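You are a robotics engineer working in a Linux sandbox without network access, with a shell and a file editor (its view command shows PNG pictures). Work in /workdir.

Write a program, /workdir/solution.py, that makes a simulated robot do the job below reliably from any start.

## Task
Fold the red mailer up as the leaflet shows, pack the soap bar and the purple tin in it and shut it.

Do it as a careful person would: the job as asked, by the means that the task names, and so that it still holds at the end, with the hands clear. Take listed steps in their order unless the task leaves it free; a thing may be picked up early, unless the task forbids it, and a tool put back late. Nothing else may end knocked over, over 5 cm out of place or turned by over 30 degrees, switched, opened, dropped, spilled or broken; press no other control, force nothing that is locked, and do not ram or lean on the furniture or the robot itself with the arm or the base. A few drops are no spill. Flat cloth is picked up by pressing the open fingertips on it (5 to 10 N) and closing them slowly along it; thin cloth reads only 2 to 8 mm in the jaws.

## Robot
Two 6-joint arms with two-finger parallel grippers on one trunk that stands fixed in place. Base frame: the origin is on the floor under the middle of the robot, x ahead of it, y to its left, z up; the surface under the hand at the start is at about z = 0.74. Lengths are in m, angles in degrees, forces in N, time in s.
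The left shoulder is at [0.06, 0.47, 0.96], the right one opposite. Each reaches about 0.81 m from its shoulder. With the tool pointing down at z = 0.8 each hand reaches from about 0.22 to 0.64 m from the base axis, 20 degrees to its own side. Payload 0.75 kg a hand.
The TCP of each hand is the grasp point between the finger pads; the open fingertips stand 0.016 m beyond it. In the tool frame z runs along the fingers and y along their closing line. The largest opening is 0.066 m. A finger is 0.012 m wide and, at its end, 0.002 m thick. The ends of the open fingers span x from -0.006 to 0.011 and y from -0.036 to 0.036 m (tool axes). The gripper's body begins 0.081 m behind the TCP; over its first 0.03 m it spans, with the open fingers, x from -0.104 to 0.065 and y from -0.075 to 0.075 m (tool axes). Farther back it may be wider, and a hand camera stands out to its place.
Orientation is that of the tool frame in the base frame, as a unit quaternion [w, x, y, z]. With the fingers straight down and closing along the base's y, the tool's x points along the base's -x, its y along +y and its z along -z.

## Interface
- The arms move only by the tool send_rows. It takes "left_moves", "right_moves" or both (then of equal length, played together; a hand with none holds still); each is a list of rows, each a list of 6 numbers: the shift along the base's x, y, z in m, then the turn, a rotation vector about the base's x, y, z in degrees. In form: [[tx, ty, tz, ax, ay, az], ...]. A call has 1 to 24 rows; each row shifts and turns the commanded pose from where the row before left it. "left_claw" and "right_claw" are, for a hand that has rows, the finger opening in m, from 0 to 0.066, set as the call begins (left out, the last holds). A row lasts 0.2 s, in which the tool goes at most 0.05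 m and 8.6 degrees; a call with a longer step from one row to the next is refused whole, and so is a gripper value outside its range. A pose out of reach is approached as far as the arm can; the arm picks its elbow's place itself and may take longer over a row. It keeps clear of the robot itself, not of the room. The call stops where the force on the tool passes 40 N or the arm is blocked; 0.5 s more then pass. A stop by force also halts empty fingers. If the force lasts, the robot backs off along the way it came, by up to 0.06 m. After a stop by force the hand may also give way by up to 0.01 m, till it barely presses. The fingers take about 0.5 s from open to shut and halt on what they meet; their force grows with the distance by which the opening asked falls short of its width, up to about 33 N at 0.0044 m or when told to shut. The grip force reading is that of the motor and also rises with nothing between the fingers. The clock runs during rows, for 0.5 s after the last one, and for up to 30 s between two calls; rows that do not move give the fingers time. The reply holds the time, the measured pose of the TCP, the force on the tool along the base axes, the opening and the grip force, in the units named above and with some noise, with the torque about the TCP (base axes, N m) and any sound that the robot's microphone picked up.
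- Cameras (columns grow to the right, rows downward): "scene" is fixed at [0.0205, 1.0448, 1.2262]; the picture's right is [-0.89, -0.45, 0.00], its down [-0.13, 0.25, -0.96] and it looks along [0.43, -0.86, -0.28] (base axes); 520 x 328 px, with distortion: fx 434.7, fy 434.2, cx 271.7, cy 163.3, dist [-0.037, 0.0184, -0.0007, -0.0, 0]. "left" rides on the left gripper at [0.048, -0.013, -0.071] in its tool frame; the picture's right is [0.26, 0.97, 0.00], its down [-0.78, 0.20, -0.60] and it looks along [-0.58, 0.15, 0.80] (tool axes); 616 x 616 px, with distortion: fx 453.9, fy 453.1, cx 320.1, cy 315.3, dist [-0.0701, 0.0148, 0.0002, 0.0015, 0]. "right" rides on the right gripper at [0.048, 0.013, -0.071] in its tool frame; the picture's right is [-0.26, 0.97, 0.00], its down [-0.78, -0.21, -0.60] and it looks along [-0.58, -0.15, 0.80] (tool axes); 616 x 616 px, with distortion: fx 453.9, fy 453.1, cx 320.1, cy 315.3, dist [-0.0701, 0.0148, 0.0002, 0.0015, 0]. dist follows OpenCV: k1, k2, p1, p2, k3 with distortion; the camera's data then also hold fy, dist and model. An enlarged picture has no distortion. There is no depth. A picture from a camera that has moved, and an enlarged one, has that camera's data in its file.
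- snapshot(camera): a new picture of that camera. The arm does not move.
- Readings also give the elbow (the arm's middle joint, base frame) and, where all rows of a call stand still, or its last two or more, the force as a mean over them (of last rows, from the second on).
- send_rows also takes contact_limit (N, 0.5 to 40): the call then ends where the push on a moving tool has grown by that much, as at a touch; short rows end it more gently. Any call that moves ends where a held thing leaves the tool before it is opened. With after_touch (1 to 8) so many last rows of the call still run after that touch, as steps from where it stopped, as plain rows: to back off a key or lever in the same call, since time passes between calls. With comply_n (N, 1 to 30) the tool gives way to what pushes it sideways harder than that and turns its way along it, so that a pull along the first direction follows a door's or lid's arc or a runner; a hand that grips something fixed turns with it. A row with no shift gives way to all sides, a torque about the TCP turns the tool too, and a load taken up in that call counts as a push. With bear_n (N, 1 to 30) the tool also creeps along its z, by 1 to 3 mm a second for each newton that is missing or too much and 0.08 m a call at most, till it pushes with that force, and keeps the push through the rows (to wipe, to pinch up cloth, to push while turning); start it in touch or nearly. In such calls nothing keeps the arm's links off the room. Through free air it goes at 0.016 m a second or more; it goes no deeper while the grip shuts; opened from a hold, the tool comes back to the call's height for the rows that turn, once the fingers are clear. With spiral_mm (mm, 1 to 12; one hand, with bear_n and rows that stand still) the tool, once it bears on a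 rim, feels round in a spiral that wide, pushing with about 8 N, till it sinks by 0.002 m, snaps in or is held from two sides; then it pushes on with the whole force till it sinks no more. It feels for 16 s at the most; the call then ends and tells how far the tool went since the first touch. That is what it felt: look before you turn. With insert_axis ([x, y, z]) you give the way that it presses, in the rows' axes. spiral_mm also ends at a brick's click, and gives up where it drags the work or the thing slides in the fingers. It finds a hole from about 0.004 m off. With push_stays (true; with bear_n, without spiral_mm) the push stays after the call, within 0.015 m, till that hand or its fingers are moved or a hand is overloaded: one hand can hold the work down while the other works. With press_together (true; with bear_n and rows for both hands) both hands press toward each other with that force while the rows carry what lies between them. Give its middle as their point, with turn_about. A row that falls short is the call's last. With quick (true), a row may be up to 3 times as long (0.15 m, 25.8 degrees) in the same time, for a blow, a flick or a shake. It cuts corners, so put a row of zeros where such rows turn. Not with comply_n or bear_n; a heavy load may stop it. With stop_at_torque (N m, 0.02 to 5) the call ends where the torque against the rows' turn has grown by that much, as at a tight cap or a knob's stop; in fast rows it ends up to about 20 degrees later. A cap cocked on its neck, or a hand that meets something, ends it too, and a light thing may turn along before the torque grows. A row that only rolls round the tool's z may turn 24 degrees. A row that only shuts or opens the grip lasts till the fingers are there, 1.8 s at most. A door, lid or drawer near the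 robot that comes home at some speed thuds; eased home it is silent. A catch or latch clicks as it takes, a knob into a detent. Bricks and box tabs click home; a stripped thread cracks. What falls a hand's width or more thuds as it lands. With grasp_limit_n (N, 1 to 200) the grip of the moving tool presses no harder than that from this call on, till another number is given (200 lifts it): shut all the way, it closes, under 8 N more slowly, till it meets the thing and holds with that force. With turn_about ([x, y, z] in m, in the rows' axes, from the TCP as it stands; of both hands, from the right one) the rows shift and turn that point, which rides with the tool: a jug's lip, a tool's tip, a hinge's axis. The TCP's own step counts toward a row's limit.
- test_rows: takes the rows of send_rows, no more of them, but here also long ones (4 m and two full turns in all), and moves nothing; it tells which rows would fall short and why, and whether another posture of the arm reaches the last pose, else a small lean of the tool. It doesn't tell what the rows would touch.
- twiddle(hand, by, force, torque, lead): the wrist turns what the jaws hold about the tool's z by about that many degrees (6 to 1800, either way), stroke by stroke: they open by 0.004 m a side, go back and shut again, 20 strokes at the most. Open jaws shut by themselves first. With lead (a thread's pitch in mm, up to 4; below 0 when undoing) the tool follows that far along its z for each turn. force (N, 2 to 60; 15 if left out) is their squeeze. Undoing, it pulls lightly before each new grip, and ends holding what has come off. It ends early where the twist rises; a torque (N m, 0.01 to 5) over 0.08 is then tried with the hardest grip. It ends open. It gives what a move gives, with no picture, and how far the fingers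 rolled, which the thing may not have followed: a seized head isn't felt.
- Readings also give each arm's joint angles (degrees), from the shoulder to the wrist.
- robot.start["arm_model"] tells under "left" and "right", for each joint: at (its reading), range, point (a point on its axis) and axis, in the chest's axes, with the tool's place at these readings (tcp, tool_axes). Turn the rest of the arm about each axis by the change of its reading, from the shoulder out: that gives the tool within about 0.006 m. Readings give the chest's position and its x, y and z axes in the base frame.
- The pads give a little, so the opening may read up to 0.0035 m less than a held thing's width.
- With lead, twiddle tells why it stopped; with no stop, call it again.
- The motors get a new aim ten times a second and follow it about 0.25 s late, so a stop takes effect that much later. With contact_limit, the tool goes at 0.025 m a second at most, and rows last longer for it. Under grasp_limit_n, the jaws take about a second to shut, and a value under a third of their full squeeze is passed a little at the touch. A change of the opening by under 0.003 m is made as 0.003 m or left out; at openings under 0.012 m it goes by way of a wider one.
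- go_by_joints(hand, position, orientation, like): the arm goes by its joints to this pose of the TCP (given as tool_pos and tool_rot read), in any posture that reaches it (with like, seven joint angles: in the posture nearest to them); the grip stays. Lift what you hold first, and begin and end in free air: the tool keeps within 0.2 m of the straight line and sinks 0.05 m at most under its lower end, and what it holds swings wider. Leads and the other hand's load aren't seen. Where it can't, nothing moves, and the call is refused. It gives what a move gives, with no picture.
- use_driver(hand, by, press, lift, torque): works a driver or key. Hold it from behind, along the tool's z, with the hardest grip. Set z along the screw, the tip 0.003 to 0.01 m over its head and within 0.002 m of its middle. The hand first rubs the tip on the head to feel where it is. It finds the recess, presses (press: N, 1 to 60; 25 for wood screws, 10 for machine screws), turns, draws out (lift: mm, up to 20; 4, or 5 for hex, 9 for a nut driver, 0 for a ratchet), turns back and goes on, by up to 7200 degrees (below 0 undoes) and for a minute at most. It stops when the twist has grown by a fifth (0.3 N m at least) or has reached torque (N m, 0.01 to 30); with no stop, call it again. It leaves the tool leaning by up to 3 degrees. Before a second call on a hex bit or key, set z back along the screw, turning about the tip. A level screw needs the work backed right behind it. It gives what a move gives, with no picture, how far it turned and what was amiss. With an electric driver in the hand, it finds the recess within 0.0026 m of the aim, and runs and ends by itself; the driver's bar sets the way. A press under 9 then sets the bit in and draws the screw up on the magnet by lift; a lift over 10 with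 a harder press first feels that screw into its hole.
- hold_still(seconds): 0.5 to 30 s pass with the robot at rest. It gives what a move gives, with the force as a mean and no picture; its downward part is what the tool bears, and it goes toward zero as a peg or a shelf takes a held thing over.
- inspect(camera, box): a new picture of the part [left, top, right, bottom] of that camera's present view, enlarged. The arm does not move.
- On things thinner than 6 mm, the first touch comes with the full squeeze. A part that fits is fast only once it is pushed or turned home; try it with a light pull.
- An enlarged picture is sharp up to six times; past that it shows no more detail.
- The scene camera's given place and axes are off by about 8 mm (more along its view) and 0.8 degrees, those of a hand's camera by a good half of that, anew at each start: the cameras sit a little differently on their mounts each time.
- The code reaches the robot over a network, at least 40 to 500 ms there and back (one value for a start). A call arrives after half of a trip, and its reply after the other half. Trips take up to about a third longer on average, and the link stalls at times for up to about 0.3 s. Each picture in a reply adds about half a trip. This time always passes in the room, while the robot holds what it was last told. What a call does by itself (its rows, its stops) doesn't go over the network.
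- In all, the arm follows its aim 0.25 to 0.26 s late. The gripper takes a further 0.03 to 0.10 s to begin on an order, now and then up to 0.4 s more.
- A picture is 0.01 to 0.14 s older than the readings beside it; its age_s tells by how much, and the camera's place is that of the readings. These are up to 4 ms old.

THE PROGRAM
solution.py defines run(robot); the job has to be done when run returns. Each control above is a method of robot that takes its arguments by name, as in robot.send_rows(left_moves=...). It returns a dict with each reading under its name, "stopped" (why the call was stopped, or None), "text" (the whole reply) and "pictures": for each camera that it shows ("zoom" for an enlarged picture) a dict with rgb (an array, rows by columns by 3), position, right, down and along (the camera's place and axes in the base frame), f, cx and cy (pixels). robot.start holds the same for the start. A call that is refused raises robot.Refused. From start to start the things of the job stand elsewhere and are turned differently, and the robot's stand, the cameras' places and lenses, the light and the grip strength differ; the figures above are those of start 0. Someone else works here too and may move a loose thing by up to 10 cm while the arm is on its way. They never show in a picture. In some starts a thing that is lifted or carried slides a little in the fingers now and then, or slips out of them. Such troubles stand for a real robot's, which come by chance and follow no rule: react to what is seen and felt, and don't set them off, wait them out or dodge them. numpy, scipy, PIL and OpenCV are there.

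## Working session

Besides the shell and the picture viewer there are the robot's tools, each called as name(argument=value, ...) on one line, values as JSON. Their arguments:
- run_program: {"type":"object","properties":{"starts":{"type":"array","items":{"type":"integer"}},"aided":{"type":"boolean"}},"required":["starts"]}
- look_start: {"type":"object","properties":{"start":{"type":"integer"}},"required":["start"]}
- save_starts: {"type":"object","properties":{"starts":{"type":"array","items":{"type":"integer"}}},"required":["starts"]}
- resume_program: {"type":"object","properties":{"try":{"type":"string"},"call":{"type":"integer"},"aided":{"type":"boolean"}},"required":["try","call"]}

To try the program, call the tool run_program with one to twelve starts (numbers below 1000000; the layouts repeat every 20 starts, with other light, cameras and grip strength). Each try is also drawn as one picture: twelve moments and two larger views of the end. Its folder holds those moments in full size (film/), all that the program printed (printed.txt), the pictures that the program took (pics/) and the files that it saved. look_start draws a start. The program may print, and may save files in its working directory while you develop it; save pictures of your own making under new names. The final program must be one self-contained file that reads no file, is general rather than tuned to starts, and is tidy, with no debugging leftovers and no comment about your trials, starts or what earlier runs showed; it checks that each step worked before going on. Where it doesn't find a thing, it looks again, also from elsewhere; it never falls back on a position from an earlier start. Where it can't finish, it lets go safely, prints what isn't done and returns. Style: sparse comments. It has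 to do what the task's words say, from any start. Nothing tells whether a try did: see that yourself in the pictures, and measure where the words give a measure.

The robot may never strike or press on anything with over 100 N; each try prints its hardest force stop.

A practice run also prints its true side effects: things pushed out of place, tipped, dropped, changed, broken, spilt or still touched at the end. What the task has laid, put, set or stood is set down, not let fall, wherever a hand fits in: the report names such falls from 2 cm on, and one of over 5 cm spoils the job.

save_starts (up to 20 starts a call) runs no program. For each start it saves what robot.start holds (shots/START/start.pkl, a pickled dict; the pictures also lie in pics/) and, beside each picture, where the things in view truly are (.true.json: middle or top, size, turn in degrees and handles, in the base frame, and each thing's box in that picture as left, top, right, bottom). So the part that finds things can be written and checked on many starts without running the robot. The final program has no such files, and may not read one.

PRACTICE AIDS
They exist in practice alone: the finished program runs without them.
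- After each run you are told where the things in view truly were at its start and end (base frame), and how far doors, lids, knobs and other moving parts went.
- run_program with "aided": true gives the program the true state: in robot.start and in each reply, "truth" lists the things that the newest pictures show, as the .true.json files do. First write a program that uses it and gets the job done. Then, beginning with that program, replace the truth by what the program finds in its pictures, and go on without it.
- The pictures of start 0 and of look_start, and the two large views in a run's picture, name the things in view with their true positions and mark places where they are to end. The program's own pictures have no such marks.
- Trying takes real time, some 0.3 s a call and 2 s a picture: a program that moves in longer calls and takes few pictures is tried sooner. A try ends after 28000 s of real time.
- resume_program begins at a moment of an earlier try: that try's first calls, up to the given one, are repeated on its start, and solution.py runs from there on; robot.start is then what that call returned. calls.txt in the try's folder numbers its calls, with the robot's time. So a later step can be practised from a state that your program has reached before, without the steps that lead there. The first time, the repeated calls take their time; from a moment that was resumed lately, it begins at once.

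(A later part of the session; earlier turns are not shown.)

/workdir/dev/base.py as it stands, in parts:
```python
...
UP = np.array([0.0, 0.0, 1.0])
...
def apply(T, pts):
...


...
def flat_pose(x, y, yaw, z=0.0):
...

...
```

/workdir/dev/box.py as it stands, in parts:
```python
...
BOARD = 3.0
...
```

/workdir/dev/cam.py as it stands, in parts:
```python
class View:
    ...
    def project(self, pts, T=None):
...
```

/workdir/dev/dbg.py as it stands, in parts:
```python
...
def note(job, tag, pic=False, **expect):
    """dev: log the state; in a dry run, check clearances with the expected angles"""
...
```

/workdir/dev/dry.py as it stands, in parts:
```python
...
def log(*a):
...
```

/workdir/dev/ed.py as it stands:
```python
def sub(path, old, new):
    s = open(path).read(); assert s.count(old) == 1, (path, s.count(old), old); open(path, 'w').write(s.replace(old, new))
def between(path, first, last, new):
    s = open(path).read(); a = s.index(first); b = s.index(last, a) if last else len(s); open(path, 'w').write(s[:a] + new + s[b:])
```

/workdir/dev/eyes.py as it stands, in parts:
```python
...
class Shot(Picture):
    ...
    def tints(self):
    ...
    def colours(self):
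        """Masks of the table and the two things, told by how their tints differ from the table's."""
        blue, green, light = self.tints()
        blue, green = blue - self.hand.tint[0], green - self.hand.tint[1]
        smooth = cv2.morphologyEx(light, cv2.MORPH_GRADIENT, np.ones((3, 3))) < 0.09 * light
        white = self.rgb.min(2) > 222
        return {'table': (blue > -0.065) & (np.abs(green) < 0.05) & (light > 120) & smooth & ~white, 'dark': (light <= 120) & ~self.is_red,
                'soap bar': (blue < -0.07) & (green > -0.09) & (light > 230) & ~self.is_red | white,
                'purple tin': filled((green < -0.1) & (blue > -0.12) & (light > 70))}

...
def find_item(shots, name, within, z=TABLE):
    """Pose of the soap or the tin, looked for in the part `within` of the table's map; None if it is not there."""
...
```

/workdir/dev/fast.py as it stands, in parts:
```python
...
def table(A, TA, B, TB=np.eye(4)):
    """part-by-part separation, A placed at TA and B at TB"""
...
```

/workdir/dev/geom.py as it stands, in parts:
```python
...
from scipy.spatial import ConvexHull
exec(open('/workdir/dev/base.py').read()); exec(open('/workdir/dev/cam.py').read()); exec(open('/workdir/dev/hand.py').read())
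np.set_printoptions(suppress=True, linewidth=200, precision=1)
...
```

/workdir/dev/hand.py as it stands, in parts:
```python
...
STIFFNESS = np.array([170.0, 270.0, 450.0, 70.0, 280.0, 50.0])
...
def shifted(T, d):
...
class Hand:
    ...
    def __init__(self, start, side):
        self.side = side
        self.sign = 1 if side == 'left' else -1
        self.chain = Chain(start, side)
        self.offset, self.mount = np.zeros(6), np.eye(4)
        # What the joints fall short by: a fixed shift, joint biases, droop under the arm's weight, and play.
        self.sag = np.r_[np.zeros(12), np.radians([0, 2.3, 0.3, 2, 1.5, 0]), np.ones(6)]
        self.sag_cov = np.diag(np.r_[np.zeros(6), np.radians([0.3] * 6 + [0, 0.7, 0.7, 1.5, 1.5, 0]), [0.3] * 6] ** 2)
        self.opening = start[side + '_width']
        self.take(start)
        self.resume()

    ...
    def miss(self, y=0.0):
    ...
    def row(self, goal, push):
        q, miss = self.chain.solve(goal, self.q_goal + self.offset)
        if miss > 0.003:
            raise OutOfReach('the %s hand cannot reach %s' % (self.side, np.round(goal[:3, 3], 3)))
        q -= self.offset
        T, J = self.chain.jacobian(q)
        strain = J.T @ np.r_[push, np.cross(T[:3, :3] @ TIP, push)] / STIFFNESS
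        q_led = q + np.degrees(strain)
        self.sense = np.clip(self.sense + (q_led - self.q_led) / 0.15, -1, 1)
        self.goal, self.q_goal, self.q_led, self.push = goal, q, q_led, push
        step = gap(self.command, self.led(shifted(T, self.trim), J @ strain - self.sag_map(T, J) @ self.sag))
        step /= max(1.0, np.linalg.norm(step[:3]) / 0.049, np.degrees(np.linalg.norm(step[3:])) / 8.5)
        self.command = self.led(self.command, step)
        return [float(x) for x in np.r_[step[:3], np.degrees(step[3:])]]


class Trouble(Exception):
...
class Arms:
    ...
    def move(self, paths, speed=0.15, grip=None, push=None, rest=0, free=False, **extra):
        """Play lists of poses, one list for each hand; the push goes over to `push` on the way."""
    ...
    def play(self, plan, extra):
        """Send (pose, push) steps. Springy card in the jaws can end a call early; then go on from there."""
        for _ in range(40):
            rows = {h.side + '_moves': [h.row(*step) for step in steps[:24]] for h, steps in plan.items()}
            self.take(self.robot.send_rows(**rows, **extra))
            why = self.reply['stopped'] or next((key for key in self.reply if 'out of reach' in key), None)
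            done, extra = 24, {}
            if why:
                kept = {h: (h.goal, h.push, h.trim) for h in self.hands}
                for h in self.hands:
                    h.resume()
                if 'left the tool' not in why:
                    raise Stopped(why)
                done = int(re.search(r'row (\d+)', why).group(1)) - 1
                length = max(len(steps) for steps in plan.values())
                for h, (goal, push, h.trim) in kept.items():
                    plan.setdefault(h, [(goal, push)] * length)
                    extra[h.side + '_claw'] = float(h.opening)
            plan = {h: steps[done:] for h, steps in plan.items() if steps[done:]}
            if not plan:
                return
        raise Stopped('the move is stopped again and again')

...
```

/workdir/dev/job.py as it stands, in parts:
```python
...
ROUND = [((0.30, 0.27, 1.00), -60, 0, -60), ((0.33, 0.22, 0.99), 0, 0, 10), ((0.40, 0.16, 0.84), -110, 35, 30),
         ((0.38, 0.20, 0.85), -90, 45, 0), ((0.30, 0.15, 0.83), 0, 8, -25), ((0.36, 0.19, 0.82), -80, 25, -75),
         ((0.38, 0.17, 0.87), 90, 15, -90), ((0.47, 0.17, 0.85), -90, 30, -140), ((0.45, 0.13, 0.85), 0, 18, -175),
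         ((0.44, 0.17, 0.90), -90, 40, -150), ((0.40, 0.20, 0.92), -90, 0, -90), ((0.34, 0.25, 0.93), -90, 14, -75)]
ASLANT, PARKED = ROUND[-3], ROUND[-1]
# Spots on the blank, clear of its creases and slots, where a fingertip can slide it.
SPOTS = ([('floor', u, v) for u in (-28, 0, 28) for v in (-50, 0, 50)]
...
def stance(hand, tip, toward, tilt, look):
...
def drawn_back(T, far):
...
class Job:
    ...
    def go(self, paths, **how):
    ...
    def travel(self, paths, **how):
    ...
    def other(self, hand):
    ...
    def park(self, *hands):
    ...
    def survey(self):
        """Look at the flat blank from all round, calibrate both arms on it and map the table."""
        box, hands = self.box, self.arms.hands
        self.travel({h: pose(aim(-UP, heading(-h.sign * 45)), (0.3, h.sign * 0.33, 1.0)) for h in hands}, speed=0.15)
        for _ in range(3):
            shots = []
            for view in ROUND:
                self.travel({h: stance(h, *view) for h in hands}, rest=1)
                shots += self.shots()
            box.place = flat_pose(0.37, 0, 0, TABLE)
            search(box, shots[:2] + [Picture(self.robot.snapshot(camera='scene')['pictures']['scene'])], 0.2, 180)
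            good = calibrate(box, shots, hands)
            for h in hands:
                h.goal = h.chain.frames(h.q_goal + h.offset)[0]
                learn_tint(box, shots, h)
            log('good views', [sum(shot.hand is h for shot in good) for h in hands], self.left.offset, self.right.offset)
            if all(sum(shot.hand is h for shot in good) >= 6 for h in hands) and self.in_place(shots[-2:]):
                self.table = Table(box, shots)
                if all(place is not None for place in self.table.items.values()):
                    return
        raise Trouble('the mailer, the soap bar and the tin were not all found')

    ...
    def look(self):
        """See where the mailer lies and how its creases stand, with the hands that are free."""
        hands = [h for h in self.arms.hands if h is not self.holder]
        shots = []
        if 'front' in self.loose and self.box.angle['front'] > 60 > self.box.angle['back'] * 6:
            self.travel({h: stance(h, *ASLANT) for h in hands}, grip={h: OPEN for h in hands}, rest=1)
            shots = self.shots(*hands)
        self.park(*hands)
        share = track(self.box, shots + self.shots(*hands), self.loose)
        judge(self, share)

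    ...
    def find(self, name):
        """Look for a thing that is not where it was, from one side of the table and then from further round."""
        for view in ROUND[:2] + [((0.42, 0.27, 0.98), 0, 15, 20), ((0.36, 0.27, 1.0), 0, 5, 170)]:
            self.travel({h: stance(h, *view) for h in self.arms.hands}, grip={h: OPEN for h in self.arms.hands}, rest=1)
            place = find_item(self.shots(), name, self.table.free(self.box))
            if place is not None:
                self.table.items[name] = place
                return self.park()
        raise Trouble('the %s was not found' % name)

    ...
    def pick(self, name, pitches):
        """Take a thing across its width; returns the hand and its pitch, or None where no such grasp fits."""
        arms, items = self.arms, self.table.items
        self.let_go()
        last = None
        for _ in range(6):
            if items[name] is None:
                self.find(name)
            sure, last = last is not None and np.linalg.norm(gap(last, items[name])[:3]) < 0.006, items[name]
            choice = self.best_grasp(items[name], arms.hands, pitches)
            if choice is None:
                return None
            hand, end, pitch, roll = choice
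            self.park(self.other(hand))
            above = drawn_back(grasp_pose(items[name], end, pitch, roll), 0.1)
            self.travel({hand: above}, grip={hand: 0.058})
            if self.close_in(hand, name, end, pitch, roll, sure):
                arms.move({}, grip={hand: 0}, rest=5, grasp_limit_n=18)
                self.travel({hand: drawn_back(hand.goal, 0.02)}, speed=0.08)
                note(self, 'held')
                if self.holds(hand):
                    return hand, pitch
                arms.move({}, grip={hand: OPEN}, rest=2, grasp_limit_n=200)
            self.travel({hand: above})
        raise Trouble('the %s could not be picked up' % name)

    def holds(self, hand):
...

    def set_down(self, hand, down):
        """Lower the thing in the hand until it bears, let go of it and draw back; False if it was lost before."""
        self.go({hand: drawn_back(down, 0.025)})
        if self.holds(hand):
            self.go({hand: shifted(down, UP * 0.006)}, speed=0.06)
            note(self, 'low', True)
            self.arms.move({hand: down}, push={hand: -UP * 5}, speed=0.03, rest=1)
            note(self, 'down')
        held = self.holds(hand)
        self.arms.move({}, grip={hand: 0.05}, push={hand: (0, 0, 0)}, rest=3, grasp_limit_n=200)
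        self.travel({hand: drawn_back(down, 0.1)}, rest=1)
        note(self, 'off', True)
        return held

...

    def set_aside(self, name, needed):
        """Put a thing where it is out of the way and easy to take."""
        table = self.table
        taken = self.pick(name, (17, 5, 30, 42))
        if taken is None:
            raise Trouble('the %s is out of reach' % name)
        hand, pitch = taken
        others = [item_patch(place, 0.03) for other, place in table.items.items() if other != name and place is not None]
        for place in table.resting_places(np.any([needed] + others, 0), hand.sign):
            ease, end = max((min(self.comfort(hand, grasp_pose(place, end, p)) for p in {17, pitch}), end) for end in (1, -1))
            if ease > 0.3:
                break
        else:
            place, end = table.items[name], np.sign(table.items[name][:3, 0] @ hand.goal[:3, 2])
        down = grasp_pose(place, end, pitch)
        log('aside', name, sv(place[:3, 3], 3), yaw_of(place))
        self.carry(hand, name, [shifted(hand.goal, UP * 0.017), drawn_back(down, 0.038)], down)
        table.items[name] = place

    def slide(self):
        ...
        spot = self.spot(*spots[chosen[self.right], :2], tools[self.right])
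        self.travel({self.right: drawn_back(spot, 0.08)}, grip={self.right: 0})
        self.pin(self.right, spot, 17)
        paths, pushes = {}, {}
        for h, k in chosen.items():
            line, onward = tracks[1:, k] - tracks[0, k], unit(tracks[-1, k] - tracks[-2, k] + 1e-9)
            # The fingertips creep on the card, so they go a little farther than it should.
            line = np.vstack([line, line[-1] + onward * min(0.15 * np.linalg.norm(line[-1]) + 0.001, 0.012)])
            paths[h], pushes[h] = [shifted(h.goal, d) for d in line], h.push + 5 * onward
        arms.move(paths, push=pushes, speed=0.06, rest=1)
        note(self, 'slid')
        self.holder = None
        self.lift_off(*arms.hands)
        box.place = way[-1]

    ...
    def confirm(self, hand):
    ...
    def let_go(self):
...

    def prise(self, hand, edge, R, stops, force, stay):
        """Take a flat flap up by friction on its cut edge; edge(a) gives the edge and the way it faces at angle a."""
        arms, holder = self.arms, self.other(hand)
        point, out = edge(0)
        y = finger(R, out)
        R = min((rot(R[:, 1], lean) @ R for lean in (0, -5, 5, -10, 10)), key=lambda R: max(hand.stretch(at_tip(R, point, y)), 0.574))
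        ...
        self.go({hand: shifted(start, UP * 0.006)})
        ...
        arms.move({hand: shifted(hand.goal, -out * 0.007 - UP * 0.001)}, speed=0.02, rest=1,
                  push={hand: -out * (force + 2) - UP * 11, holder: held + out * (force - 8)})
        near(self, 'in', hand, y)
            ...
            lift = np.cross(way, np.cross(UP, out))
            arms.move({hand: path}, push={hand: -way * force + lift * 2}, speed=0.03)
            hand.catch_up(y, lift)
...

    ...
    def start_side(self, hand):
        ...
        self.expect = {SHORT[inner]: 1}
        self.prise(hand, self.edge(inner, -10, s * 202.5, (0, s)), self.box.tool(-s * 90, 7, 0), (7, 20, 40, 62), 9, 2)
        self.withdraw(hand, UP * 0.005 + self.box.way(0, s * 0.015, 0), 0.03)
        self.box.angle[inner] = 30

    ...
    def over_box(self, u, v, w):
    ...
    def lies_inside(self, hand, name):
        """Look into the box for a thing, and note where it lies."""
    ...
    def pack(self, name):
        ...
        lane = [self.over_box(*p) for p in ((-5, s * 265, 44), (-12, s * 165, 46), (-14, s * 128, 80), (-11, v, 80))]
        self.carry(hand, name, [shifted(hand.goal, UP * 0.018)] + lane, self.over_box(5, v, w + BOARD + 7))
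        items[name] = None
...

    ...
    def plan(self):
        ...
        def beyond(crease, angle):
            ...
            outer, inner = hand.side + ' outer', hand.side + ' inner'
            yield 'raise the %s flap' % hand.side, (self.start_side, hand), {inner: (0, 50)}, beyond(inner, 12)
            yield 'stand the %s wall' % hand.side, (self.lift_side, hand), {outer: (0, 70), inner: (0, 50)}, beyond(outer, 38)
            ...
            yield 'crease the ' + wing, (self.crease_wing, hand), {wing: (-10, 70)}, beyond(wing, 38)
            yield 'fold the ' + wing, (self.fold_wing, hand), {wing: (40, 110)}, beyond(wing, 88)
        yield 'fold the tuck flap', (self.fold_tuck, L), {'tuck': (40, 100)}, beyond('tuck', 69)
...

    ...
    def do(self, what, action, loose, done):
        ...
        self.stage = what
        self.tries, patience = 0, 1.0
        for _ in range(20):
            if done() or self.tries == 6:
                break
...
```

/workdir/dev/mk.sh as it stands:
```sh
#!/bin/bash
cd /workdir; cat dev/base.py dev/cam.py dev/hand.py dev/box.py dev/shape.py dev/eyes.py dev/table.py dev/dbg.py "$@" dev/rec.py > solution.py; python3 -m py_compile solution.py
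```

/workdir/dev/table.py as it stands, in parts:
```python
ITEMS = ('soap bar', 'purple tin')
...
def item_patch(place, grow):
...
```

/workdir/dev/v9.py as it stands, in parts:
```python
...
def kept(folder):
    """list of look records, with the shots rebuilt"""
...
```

View /tmp/a.png

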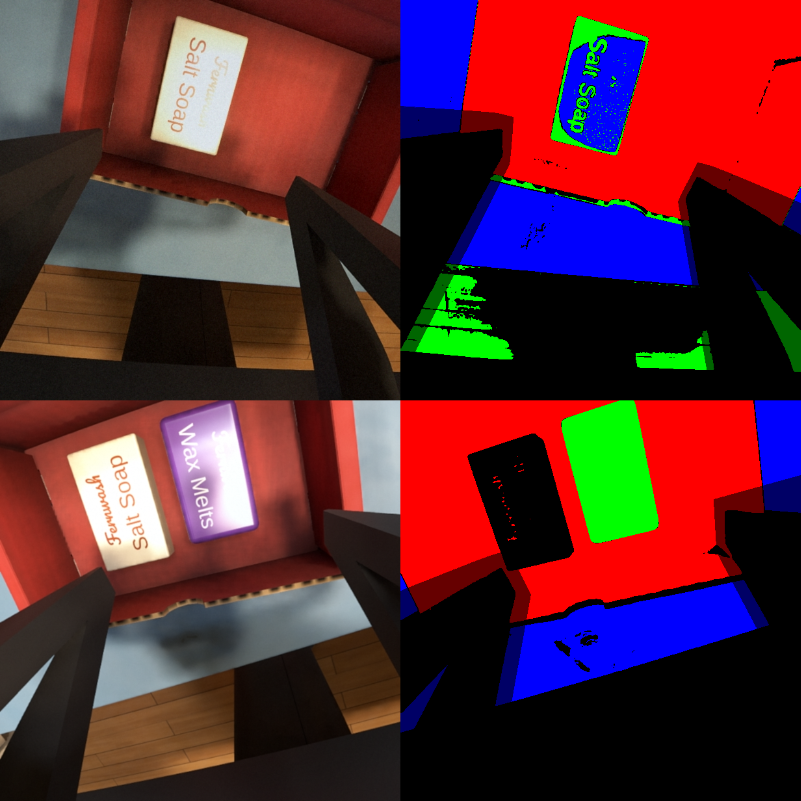

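```bash
cd /workdir; cp dev/job.py /tmp/job055.py; cat > /tmp/e.py <<'E'
exec(open('/workdir/dev/ed.py').read())
J='/workdir/dev/job.py'
sub('/workdir/dev/eyes.py', "white = self.rgb.min(2) > 222", "white = (self.rgb.min(2) > 222) | (blue < -0.045) & (green > -0.03) & (light > 560)")
# views
sub(J, "ASLANT, PARKED = ROUND[-3], ROUND[-1]\n", "ASLANT, PARKED, OVERHEAD = ROUND[-3], ROUND[-1], ((0.33, 0.08, 0.97), 0, 0, 0)\n")
between(J, "        shots = []\n        if 'front' in self.loose", "        self.park(*hands)\n        share", '''        first, shots = {}, []
        if 'front' in self.loose and self.box.angle['front'] > 60 > self.box.angle['back'] * 6:
            first = {h: stance(h, *ASLANT) for h in hands}
        elif self.box.locked:
            first = {h: stance(h, *OVERHEAD) for h in hands if h.side + ' wing' in self.loose}
        if first:
            self.park(*hands)
            self.travel(first, rest=1)
            shots = self.shots(*first)
''')
# park before going anywhere
sub(J, "            self.park(self.other(hand))\n            above =", "            self.park()\n            above =")
sub(J, "        self.let_go()\n        self.park(self.other(hand))\n        self.travel({hand: shifted(drawn_back(self.spot", "        self.let_go()\n        self.park()\n        self.travel({hand: shifted(drawn_back(self.spot")
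sub(J, "        self.let_go()\n        self.park(self.other(hand))\n\n        def spot", "        self.let_go()\n        self.park()\n\n        def spot")
# carrying
between(J, "    def set_down(", "    def set_aside(", '''    def set_down(self, hand, down, within=1.0):
        """Lower the thing in the hand until it bears, let go of it and draw back; False if it was lost before."""
        self.go({hand: drawn_back(down, 0.025)})
        if self.holds(hand):
            self.go({hand: shifted(down, UP * 0.006)}, speed=0.06)
            note(self, 'low', True)
            if hand.miss()[2] > within:
                self.travel({hand: drawn_back(down, 0.06)})
                raise Trouble('something is in the way')
            self.arms.move({hand: down}, push={hand: -UP * 5}, speed=0.03, rest=1)
            note(self, 'down')
        held = self.holds(hand)
        self.arms.move({}, grip={hand: 0.05}, push={hand: (0, 0, 0)}, rest=3, grasp_limit_n=200)
        self.travel({hand: drawn_back(down, 0.1)}, rest=1)
        note(self, 'off', True)
        return held

    def carry(self, hand, name, lane, down):
        """Take the thing in the hand along a lane and set it down at down(); where that fails, put it back."""
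        home, lane = drawn_back(hand.goal, -0.02), [hand.goal] + lane
        try:
            self.confirm(self.other(hand))
            self.travel({hand: lane[1:]}, speed=0.15)
            note(self, 'carried')
            self.confirm(self.other(hand))
            if self.holds(hand) and self.set_down(hand, down(), 0.007):
                return
        except Trouble:
            if self.holds(hand) and hand.opening == 0:
                nearest = np.argmin([np.linalg.norm(T[:3, 3] - hand.goal[:3, 3]) for T in lane])
                self.travel({hand: lane[nearest::-1]}, speed=0.1)
                self.set_down(hand, home)
            raise
        self.table.items[name] = None
        raise Trouble('the %s slipped out of the fingers' % name)

''')
sub(J, "drawn_back(down, 0.038)], down)", "drawn_back(down, 0.038)], lambda: down)")
sub(J, "+ lane, self.over_box(5, v, w + BOARD + 7))", "+ lane, lambda: self.over_box(5, v, w + BOARD + 7))")
sub(J, '''        if items[name] is None:
            for hand in self.arms.hands:
                self.park()
                if self.lies_inside(hand, name):
                    return
''', '''        for thing in ITEMS:
            if items[thing] is None and (thing == name or self.tries > 1):
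                self.park()
                self.lies_inside(self.left, thing)
        if name in self.packed:
            return
''')
# prise
sub(J, "push={hand: -out * (force + 2) - UP * 11, holder", "push={hand: -out * (force + 2) - UP * np.interp(hand.force[2], (16, 24), (11, 7)), holder")
sub(J, "arms.move({hand: path}, push={hand: -way * force + lift * 2}, speed=0.03)", "arms.move({hand: path}, push={hand: -way * force * np.interp(last, (20, 50), (1, fade)) + lift * 2}, speed=0.03)")
sub(J, "def prise(self, hand, edge, R, stops, force, stay):", "def prise(self, hand, edge, R, stops, force, stay, fade=1.0):")
sub(J, "(7, 20, 40, 62), 9, 2)", "(7, 20, 36, 52), 9, 2, 0.65)")
sub(J, "        self.box.angle[inner] = 30", "        self.box.angle[inner] = 22")
sub(J, "beyond(inner, 12)", "beyond(inner, 11)")
sub(J, "{wing: (40, 110)}, beyond(wing, 88)", "{wing: (40, 110)}, beyond(wing, 84)")
E
python3 /tmp/e.py; grep -B9 -A3 'TROUBLE' runs/055_start12/log.txt | head -40 | cut -c1-200; grep -B6 -A1 'TROUBLE' runs/055_start[16]/log.txt | cut -c16-200 | head -50
```

```text
91: low | r (261 -148 13) e(-0 1 -0) F(0 -0 -2) w41.2 box (-0 0) 0.1   
92: down | r (261 -150 6) e(-1 -1 -1) F(-1 -1 10) w41.2 box (-0 0) 0.1   
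94: off | r (235 -159 104) e(-0 1 2) F(4 2 -1) w50.1 box (-0 0) 0.1   
97: LOOK 0.74 (0.382 -0.079) -24.1 err (0 0) 0.1 
97: slide ['(0 180 3)', '(0 -180 3)'] cost 0.000 (0.364 -0.000) -8.0
99: glance 0.69 (0.381 -0.079) -24.0 err (0 1) 0.1 
100: go | l (0 180 11) e(0 0 -1) F(-3 2 1) w0.0   
102: glance 0.67 (0.381 -0.080) -24.0 err (0 1) 0.1 
104: go | r (3 -179 11) e(3 1 -1) F(-2 -1 1) w0.0   
107: TROUBLE stopped in row 2 (right hand): the force on the tool passed its limit at 43 N (the readings are from after the stop); the commanded pose is now the measured one
114: LOOK 0.74 (0.379 -0.076) -23.2 err (0 0) -0.0 
114: slide ['(0 180 3)', '(0 -180 3)'] cost 0.000 (0.364 -0.000) -8.0
116: glance 0.69 (0.379 -0.076) -23.2 err (0 1) 0.2 
117: go | l (-2 179 11) e(-2 -1 -1) F(-3 3 1) w0.0   
122: glance 0.68 (0.379 -0.076) -23.1 err (-0 1) 0.1 
124: go | r (1 -178 13) e(1 2 2) F(-1 -2 2) w0.0   
129: TROUBLE stopped in row 2 (right hand): the force on the tool passed its limit at 49 N (the readings are from after the stop); the commanded pose is now the measured one
136: LOOK 0.72 (0.378 -0.074) -22.5 err (-0 0) 0.1 
136: slide ['(0 180 3)', '(0 -180 3)'] cost 0.000 (0.364 -0.000) -8.0
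138: glance 0.69 (0.377 -0.074) -22.5 err (0 1) 0.1 
/log.txt-380: glance 0.66 (0.369 0.011) -8.8 err (0 -0) -0.5 
/log.txt-381: go | l (-7 22 12) e(2 -0 -0) F(-1 3 1) w0.0   
/log.txt-384: glance 0.71 (0.370 0.011) -8.8 err (0 0) -0.3 
/log.txt-386: go | r (-13 -177 10) e(-3 -1 -0) F(1 0 1) w66.1   
/log.txt-388: over | l (-11 24 7) e(-2 2 2) F(-4 6 27) w0.0 | r (-9 -175 9) e(1 0 -1) F(2 2 -2) w66.1 box (0 0) -0.2 lI=98  
/log.txt-389: down r (-11.4 -210.9 0.9) e(-1 -2 1) F(-3 -4 24) w66 box (0 0) -0.2   
/log.txt:390: TROUBLE stopped in row 5 (right hand): the force on the tool passed its limit at 40 N (the readings are from after the stop); the commanded pose is now the measured one
/log.txt-398: LOOK 0.76 (0.371 0.011) -9.1 err (-1 -0) 0.2 rI=0

/log.txt-401: glance 0.68 (0.370 0.011) -8.9 err (-0 0) -0.1 
/log.txt-402: go | l (-10 22 13) e(-1 -0 1) F(-2 3 1) w0.0   
/log.txt-405: glance 0.71 (0.370 0.011) -8.9 err (-0 0) -0.2 
/log.txt-407: go | r (-11 -176 9) e(-1 0 -1) F(2 -0 1) w66.1   
/log.txt-410: over | l (-10 23 7) e(-1 1 2) F(-5 6 26) w0.0 | r (-10 -176 11) e(0 0 1) F(2 2 -2) w66.1 box (-0 0) -0.2   
/log.txt-411: down r (-11.5 -211.7 0.9) e(-1 -3 1) F(-2 -3 24) w66 box (-0 0) -0.2   
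/log.txt:412: TROUBLE stopped in row 5 (right hand): the force on the tool passed its limit at 40 N (the readings are from after the stop); the commanded pose is now the measured one
/log.txt-420: LOOK 0.78 (0.371 0.011) -9.1 err (-1 0) 0.2 rI=0

/log.txt-470: glance 0.72 (0.366 0.001) -7.9 err (2 -0) 0.2 
/log.txt-471: go | l (-11 25 11) e(-2 3 -1) F(-3 3 1) w0.0   
/log.txt-475: glance 0.72 (0.366 0.001) -7.9 err (2 -0) 0.3 
/log.txt-477: go | r (-13 -176 10) e(-3 -1 0) F(2 0 1) w65.9   
/log.txt-479: over | l (-12 24 4) e(-2 2 -1) F(-2 3 23) w0.0 | r (-9 -176 9) e(1 -0 -1) F(1 2 -1) w65.9 box (2 -1) 0.2 lI=99  
/log.txt-480: down r (-10.5 -210.6 1.2) e(-0 -2 1) F(-4 -2 19) w66 box (2 -1) 0.2   
/log.txt:481: TROUBLE stopped in row 5 (right hand): the force on the tool passed its limit at 40 N (the readings are from after the stop); the commanded pose is now the measured one
/log.txt-489: LOOK 0.75 (0.367 0.002) -8.1 err (0 -1) 0.2 rI=-1

/log.txt-492: glance 0.74 (0.366 0.001) -8.0 err (1 -1) 0.2 
/log.txt-493: go | l (-9 24 11) e(-0 2 -1) F(-3 4 1) w0.0   
/log.txt-497: glance 0.77 (0.366 0.001) -8.0 err (1 -0) 0.2 
/log.txt-499: go | r (-12 -177 10) e(-2 -1 1) F(0 -0 1) w65.9   
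/log.txt-500: over | l (-11 23 4) e(-2 1 -0) F(-4 6 26) w0.0 | r (-11 -176 9) e(-1 -0 -1) F(-1 0 3) w65.9 box (1 -1) 0.3   
/log.txt-501: down r (-10.3 -210.0 1.1) e(-0 -1 1) F(-1 -2 21) w66 box (1 -1) 0.3   
/log.txt:502: TROUBLE stopped in row 5 (right hand): the force on the tool passed its limit at 40 N (the readings are from after the stop); the commanded pose is now the measured one
/log.txt-510: LOOK 0.76 (0.367 0.002) -8.2 err (0 -1) 0.3 rI=-0

/log.txt-774: roll 2.5 r (-0.6 -83.0 45.7) e(0 -2 -1) F(-1 -1 -0) w32 box (0 -2) 0.2 rO=87 rT=36 rI=78  
/log.txt-775: roll 3.0 r (0.4 -80.9 44.3) e(1 -0 1) F(-2 -10 -0) w27 box (0 -2) 0.2 rO=90 rT=38 rI=88  
/log.txt-779: alone r (2.6 -75.5 51.6) e(4 5 9) F(1 -0 1) w27 box (1 25) 0.9 rO=62 rT=33 rI=84  
/log.txt-780: roll 3.5 r (2.5 -73.8 51.6) e(3 5 12) F(-3 -4 7) w27 box (2 30) 0.1 rFe=90 rO=60 rT=36  
/log.txt-781: roll 4.0 r (3.1 -67.3 55.4) e(4 10 19) F(-5 -10 22) w28 box (5 36) -1.5 rFe=100 rBe=91 rO=61 rT=39 rI=82  
/log.txt-782: roll 4.5 r (3.3 -65.7 56.6) e(4 11 26) F(-7 -16 35) w28 box (5 36) -1.5 F=89 rFe=109 rBe=100 rO=62  
/log.txt:783: TROUBLE stopped in row 1 (right hand): the force on the tool passed its limit at 42 N (the readings are from after the stop); the commanded pose is now the measured one
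/log.txt-789: LOOK 0.79 (0.377 0.040) -10.9 err (-0 -2) -0.0 rO=53 rT=50/34 rI=56/73
```

```bash
cd /workdir; cat > /tmp/e.py <<'E'
exec(open('/workdir/dev/ed.py').read())
J='/workdir/dev/job.py'; H='/workdir/dev/hand.py'
sub(J, "(16, 24), (11, 7)", "(14, 22), (11, 7)")
sub(J, "for d in line], h.push + 5 * onward", "for d in line], h.push * np.interp(h.force[2], (24, 32), (1, 0.7)) + 5 * onward")
sub(H, "push)] / STIFFNESS", "push)] * self.strength / STIFFNESS")
sub(H, "        self.opening = start[side + '_width']\n", "        self.opening, self.strength = start[side + '_width'], 1.0\n")
sub(H, """                if 'left the tool' not in why:
                    raise""", """                if 'left the tool' not in why:
                    for h in self.hands:
                        if 'force' in why and h.side + ' hand' in why:
                            h.strength = max(h.strength - 0.15, 0.7)
                    raise""")
sub(J, "        self.tries, patience = 0, 1.0\n", "        self.tries, patience = 0, 1.0\n        self.left.strength = self.right.strength = 1.0\n")
E
python3 /tmp/e.py; TB=0 python3 dev/dry.py dev/job.py dev/x1.py 2>&1 | grep -E 'MISS|lim|Error|Traceback|TROUBLE|hands|body' | cut -c1-150 | head -40
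cat > /tmp/b.py <<'E'
exec(open('/workdir/dev/v9.py').read())
import glob,sys
from multiprocessing import Pool
def one(f):
    out=[]; L=open('/workdir/runs/%s/log.txt'%f).read().split('\n')
    K={r['n']:r for r in kept(f)}
    for l in L:
        m=re.match(r'(\d+): (item|inside) (soap bar|purple tin)',l)
        if not m: continue
        r=K[int(m.group(1))]; name=m.group(3); t=[t for t in r['truth'] if t['name']==name][0]
        P=r['G']@flat_pose(t['centre'][0],t['centre'][1],t['yaw'],.74); z=.74+(.003 if m.group(2)=='inside' else 0)
        s=find_item([r['shots'][0]()],name,item_patch(P,.05),z)
        out.append('%s%s:%s'%(m.group(2)[1],name[0],'NONE' if s is None else '%.0f'%(np.linalg.norm(s[:2,3]-P[:2,3])*1000)))
    return f+' '+' '.join(out)
print('\n'.join(Pool(6).map(one,sorted(d.split('/')[-1] for d in glob.glob('/workdir/runs/05[45]_*')))))
E
python3 /tmp/b.py | cut -c1-170
```

```text
over       l body 24 block-lW@0.5; l table 23 block-@0.5 | q [69, 54, 61, -8, 64, -11]
down       r[F+6] l body 24 block-lW@1.0; l table 23 block-@1.0 | q [69, 54, 61, -8, 63, -11]
in         r[F-1] l body 24 block-lW@1.0; l table 23 block-@1.0; hands 26 cam-rail@1.0 | q [68, 55, 60, -8, 63, -12]
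at 6       r[F-2] l body 24 block-lW@1.0; l table 23 block-@1.0; hands 24 cam-rail@1.0 | q [68, 54, 60, -8, 64, -12]
at 16      r[F-2] l body 24 block-lW@1.0; l table 23 block-@1.0; hands 23 cam-rail@1.0 | q [68, 54, 60, -7, 65, -12]
at 28      r[F-2] l body 24 block-lW@1.0; l table 23 block-@1.0; hands 24 cam-rail@1.0 | q [67, 53, 59, -7, 67, -13]
at 42      r[F-2] l body 24 block-lW@1.0; l table 23 block-@1.0; hands 23 cam-rail@1.0 | q [66, 52, 58, -7, 68, -14]
off        l body 24 block-lW@1.0; l table 23 block-@1.0 | q [67, 51, 58, -7, 68, -14]
down       l body 24 block-lW@0.0; l table 23 block-@0.0; r plat 18 rail-p@1.0 | q [68, 40, 90, -16, 39, -6]
under      l body 24 block-lW@1.0; l table 23 block-@1.0; r plat 22 rail-p@1.0 | q [68, 40, 90, -16, 39, -6]
at 30      r[F-0] l body 24 block-lW@0.5; l table 23 block-@0.5; r plat 26 rail-p@0.5 | q [66, 39, 89, -12, 40, -4]
at 50      r[F-1] l body 24 block-lW@0.5; l table 23 block-@0.5 | q [63, 38, 89, -7, 42, -3]
at 70      r[F-3] l body 24 block-lW@0.5; l table 23 block-@0.5 | q [60, 37, 88, -2, 43, -2]
at 95      r[F-1] l body 24 block-lW@0.5; l table 23 block-@0.5 | q [57, 36, 91, 0, 38, -4]
at 120     r[F-1] l body 24 block-lW@0.5; l table 23 block-@0.5 | q [55, 36, 93, 4, 33, -7]
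at 135     r[F+0] l body 24 block-lW@1.0; l table 23 block-@1.0 | q [54, 36, 94, 7, 29, -10]
hard 6     r[F-9] l body 24 block-lW@1.0; l table 23 block-@1.0 | q [53, 37, 94, 8, 28, -11]
hard 6     r[F-9] l body 24 block-lW@1.0; l table 23 block-@1.0 | q [53, 37, 94, 8, 28, -11]
hard 6     r[F-9] l body 24 block-lW@1.0; l table 23 block-@1.0 | q [53, 37, 94, 8, 28, -11]
hard 6     r[F-9] l body 24 block-lW@1.0; l table 23 block-@1.0 | q [53, 37, 94, 8, 28, -11]
hard 6     r[F-9] l body 24 block-lW@1.0; l table 23 block-@1.0 | q [53, 37, 94, 8, 28, -11]
hard 6     r[F-9] l body 24 block-lW@1.0; l table 23 block-@1.0 | q [53, 37, 94, 8, 28, -11]
hard 6     r[F-9] l body 24 block-lW@1.0; l table 23 block-@1.0 | q [53, 37, 94, 8, 28, -11]
off        r[F-3] l body 24 block-lW@0.1; l table 23 block-@0.1 | q [55, 24, 99, 5, 35, -7]
beside     l[lid-1 F+4] l body 9 rail-lFe@0.6; l table 29 rail-@0.0; r table 16 rail-@1.0 | q [18, 55, 73, 67, 64, 159]
under      l[F+4] l body 9 rail-lFe@0.5; r table 16 rail-@0.5 | q [21, 58, 68, 67, 63, 163]
pinched    l[F+4] r[rW-2] l body 9 rail-lFe@0.3; r table 20 rail-@0.3 | q [22, 53, 77, 66, 55, 156]
at 25      l[F+4] r[rW-3] l body 9 rail-lFe@0.3 | q [24, 42, 92, 79, 43, 130]
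at 50      l[F+4] r[rW-7] l body 9 rail-lFe@0.2 | q [27, 33, 110, 111, 41, 79]
at 75      l[F+4] r[rW-6] l body 9 rail-lFe@0.2 | q [32, 30, 123, 137, 50, 34]
at 97      l[F+4] r[rW-2] l body 9 rail-lFe@0.2; r body 24 block-rt2@1.0; r table 26 block-@1.0 | q [38, 32, 132, 152, 63, 1]
back       l[F+4] r[rW-7] l body 9 rail-lFe@0.1; r body 30 block-rt2@0.1 | q [28, 32, 114, 119, 43, 66]
off        l[F+4] l body 9 rail-lFe@0.2 | q [23, 25, 122, 114, 46, 66]
beside     l[lT+4] r[rW-2 lid+2] l body 21 rail-lFe@0.0; l table 24 block-@0.8; r body 12 rail-rW@1.0; r table 17 cam-@1.0 | q [23, 55, 79, 79, 68, -9
at 75      l[lT+4] r[lid-2 rW-2] l table 24 block-@0.2; r body 15 rail-rW@0.2; r table 26 cam-@0.2 | q [26, 52, 75, 66, 73, -105]
at 100     l[lT+4] r[lid-0 rW-0] l body 25 cam-lW@1.0; l table 24 block-@0.2; r body 24 rail-rW@0.2 | q [31, 51, 71, 55, 77, -113]
at 118     l[lT+4] r[lid+2] l body 4 cam-lW@1.0; l table 24 block-@0.3 | q [33, 50, 73, 51, 76, -118]
at 130     l[lT+4] r[lid+1] l body 9 cam-lW@0.5; l table 24 block-@0.5 | q [34, 49, 76, 52, 74, -120]
at 136     l[lT+4] r[B+3 lid+1] l body 20 rail-lW@1.0; l table 24 block-@1.0 | q [34, 50, 76, 52, 73, -121]
at 142     l[lT+4] r[B+1 lid+2] l body 27 rail-lW@1.0; l table 24 block-@1.0 | q [34, 52, 75, 52, 73, -121]
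054_start15 ts:0 ts:1 tp:3 tp:3 ts:0 ts:1 ns:0 tp:2 tp:3 tp:2 tp:2 tp:2 tp:2 np:NONE np:NONE tp:2 tp:2 tp:3 tp:2 tp:2 tp:3 np:NONE np:NONE tp:2 tp:2 tp:2 tp:3 tp:3 tp:3 n
054_start17 ts:4 ts:4 tp:NONE tp:2 tp:2 ts:5 ts:4 ns:5 tp:1 tp:1 np:4
054_start18 tp:3 tp:3
054_start3 ts:0 ts:1 tp:2 tp:2 ts:2 ts:1 ns:2 tp:0 tp:0 tp:0 tp:1 tp:1 tp:1 np:NONE np:NONE tp:1 tp:1 tp:1 tp:1 tp:1 tp:1 tp:1 np:NONE np:NONE tp:0 tp:0 tp:1 tp:1 tp:1 tp
054_start4 
054_start7 tp:4 tp:5
054_start8 ts:3 ts:3 tp:2 tp:2 ts:3 ts:3 ns:1 tp:3 tp:4 np:2
054_start9 ts:3 ts:2 ts:2
055_start1 
055_start10 ts:2 ts:3
055_start11 tp:1 tp:1 ts:3 ts:2 ns:2 tp:2 tp:2 np:3
055_start12 ts:3 ts:3 tp:2 tp:3 ts:2 ts:2 ns:NONE tp:1 tp:1 np:2
055_start13 tp:3 tp:3 ts:1 ts:1 ns:1 tp:2 tp:1 np:3
055_start14 ts:4 ts:6 tp:3 tp:3
055_start18 ts:3 ts:3 ts:2 tp:3 tp:3
055_start5 ts:3 ts:3 tp:2 tp:2 ts:NONE ts:4 ts:4 ns:1 tp:1 tp:1 np:3
055_start6 ts:0 ts:1 tp:3 tp:3
055_start7 tp:4 tp:4 ts:1 ts:2 ns:1 tp:4 tp:3 np:4
```

```bash
cd /workdir; cat > /tmp/a.py <<'E'
exec(open('/workdir/dev/v9.py').read())
ims=[]
for f,name,key,k in (('055_start12','soap bar','inside soap',0),('055_start5','soap bar','item soap',2),('054_start17','purple tin','item purple',0)):
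    n=[int(l.split(':')[0]) for l in open('/workdir/runs/%s/log.txt'%f) if key in l][k]
    r=[r for r in kept(f) if r['n']==n][0]; s=r['shots'][0]()
    t=[t for t in r['truth'] if t['name']==name][0]; P=r['G']@flat_pose(t['centre'][0],t['centre'][1],t['yaw'],.758)
    px=s.project(apply(P,np.array([(0,0,0),(.02,.012,0),(-.02,-.012,0),(0.02,-0.012,0),(0,.06,-.018)]))).astype(int).clip(0,615)
    b,g,l=s.tints(); print(f,s.hand.tint,[(s.rgb[y,x].tolist(),'%.3f %.3f'%(b[y,x]-s.hand.tint[0],g[y,x]-s.hand.tint[1])) for x,y in px])
    m=s.colours(); v=np.zeros_like(s.rgb); v[m['table']]=(0,0,255); v[s.is_red]=(255,0,0); v[m[name]]=(0,255,0); v=(v*(.4+.6*s.open[...,None])).astype(np.uint8)
    ims.append(np.vstack([s.rgb[:400],v[:400]]))
cv2.imwrite('/tmp/a.png',cv2.resize(np.hstack(ims),None,fx=.5,fy=.5)[...,::-1])
E
python3 /tmp/a.py
```

```text
055_start12 [np.float32(0.02384167), np.float32(0.03225316)] [([213, 193, 173], '-0.084 -0.028'), ([217, 226, 229], '-0.007 -0.027'), ([219, 225, 203], '-0.047 0.010'), ([218, 225, 196], '-0.055 0.018'), ([204, 75, 58], '-0.440 -0.345')]
055_start5 [np.float32(0.053335745), np.float32(0.01794704)] [([254, 254, 254], '-0.053 -0.018'), ([255, 254, 219], '-0.118 0.015'), ([255, 255, 255], '-0.053 -0.018'), ([255, 253, 213], '-0.110 0.033'), ([28, 28, 28], '-0.057 -0.020')]
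054_start17 [np.float32(0.09919795), np.float32(0.01716673)] [([38, 37, 39], '-0.096 -0.036'), ([32, 30, 32], '-0.102 -0.029'), ([141, 93, 161], '-0.051 -0.299'), ([42, 35, 38], '-0.136 -0.098'), ([138, 91, 159], '-0.056 -0.278')]
```

View /tmp/a.png

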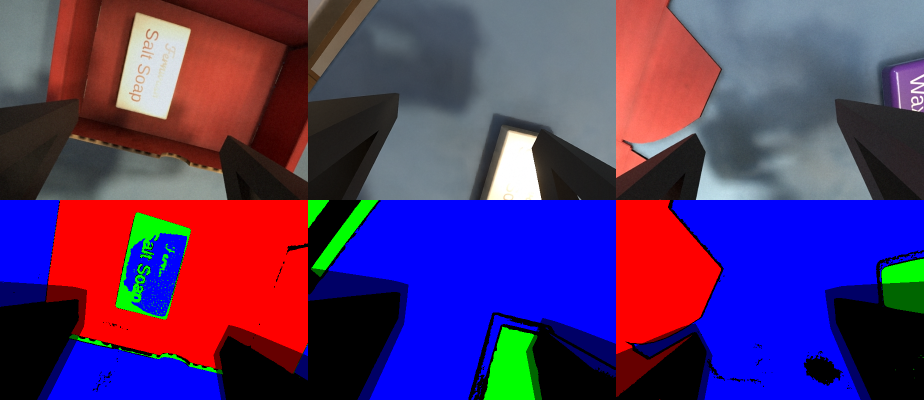

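```bash
cd /workdir; cat > /tmp/e.py <<'E'
exec(open('/workdir/dev/ed.py').read())
Y='/workdir/dev/eyes.py'
sub(Y, "white = (self.rgb.min(2) > 222) | (blue < -0.045) & (green > -0.03) & (light > 560)", "white = self.rgb.min(2) > 222\n        cream = (blue < -0.07) & (green > -0.09) & (light > 230) & ~self.is_red | white\n        gleam = (light > 560) & ndimage.binary_fill_holes(cv2.morphologyEx(cream.astype(np.uint8), cv2.MORPH_CLOSE, np.ones((5, 5))))")
sub(Y, "'soap bar': (blue < -0.07) & (green > -0.09) & (light > 230) & ~self.is_red | white,\n                'purple", "'soap bar': cream | gleam, 'purple")
sub(Y, "smooth & ~white,", "smooth & ~white & ~gleam,")
E
python3 /tmp/e.py; python3 /tmp/b.py | grep -E '055_start(12|5|7|13)'| cut -c1-170; TB=0 python3 dev/dry.py dev/job.py dev/x1.py 2>&1 | grep -E 'MISS|lim|Error|Traceback|TROUBLE| -[0-9]+ [a-z]+-' | cut -c1-150 | head; dev/mk.sh dev/job.py dev/x1.py
```

```text
055_start12 ts:2 ts:3 tp:2 tp:3 ts:2 ts:2 ns:4 tp:1 tp:1 np:2
055_start13 tp:3 tp:3 ts:1 ts:1 ns:1 tp:2 tp:1 np:3
055_start5 ts:3 ts:3 tp:2 tp:2 ts:NONE ts:4 ts:4 ns:1 tp:1 tp:1 np:3
055_start7 tp:4 tp:4 ts:1 ts:2 ns:1 tp:4 tp:3 np:4
at 140     r[rBe-8 rW-2 B+2] l body 20 rail-lW@0.5; r body -1 rail-rW@1.0; r table 20 cam-@1.0 | q [39, 39, 115, 130, 39, -121]
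at 152     r[B-4 lid+4 rBe-9 rW-4] l body 20 rail-lW@1.0; r body -8 rail-rW@1.0; r table 16 rail-@1.0 | q [40, 40, 114, 133, 38, -120]
roll 5.0   l[lFe+4 lBe+5 lO+1 lI-1] l body -2 block-lid@1.0 | q [55, 34, 99, -16, 29, 62]
roll 6.0   l[lFe+4 lBe+5 lO+1 lI-1] l body -7 block-lid@1.0 | q [56, 36, 98, -22, 30, 67]
pinch      l[lFe+2 lBe+2 lO-2 lT+4 lI+4] l body -4 block-lid@0.5 | q [58, 38, 96, -30, 36, 74]
pinch      l[lFe+4 lBe+4 lO+0 lT+4] l body -0 block-lid@1.0 | q [58, 37, 96, -30, 36, 74]
pinch      l[lFe+4 lBe+4 lO+0 lT+4 lI+1] l body -0 block-lid@1.0 | q [58, 37, 97, -30, 36, 74]
pinch      l[lFe-2 lBe-1 lO-5 lT-1 lI-5] l body -0 block-lid@1.0 | q [58, 37, 97, -30, 35, 74]
ease 8     l[lFe-2 lBe-1 lO+3 lI-31] l body -1 block-lid@1.0 | q [58, 37, 97, -30, 35, 74]
open       l[lFe-2 lBe-1 lO-5 lT-1 lI-6] l body -1 block-lid@0.5 | q
```

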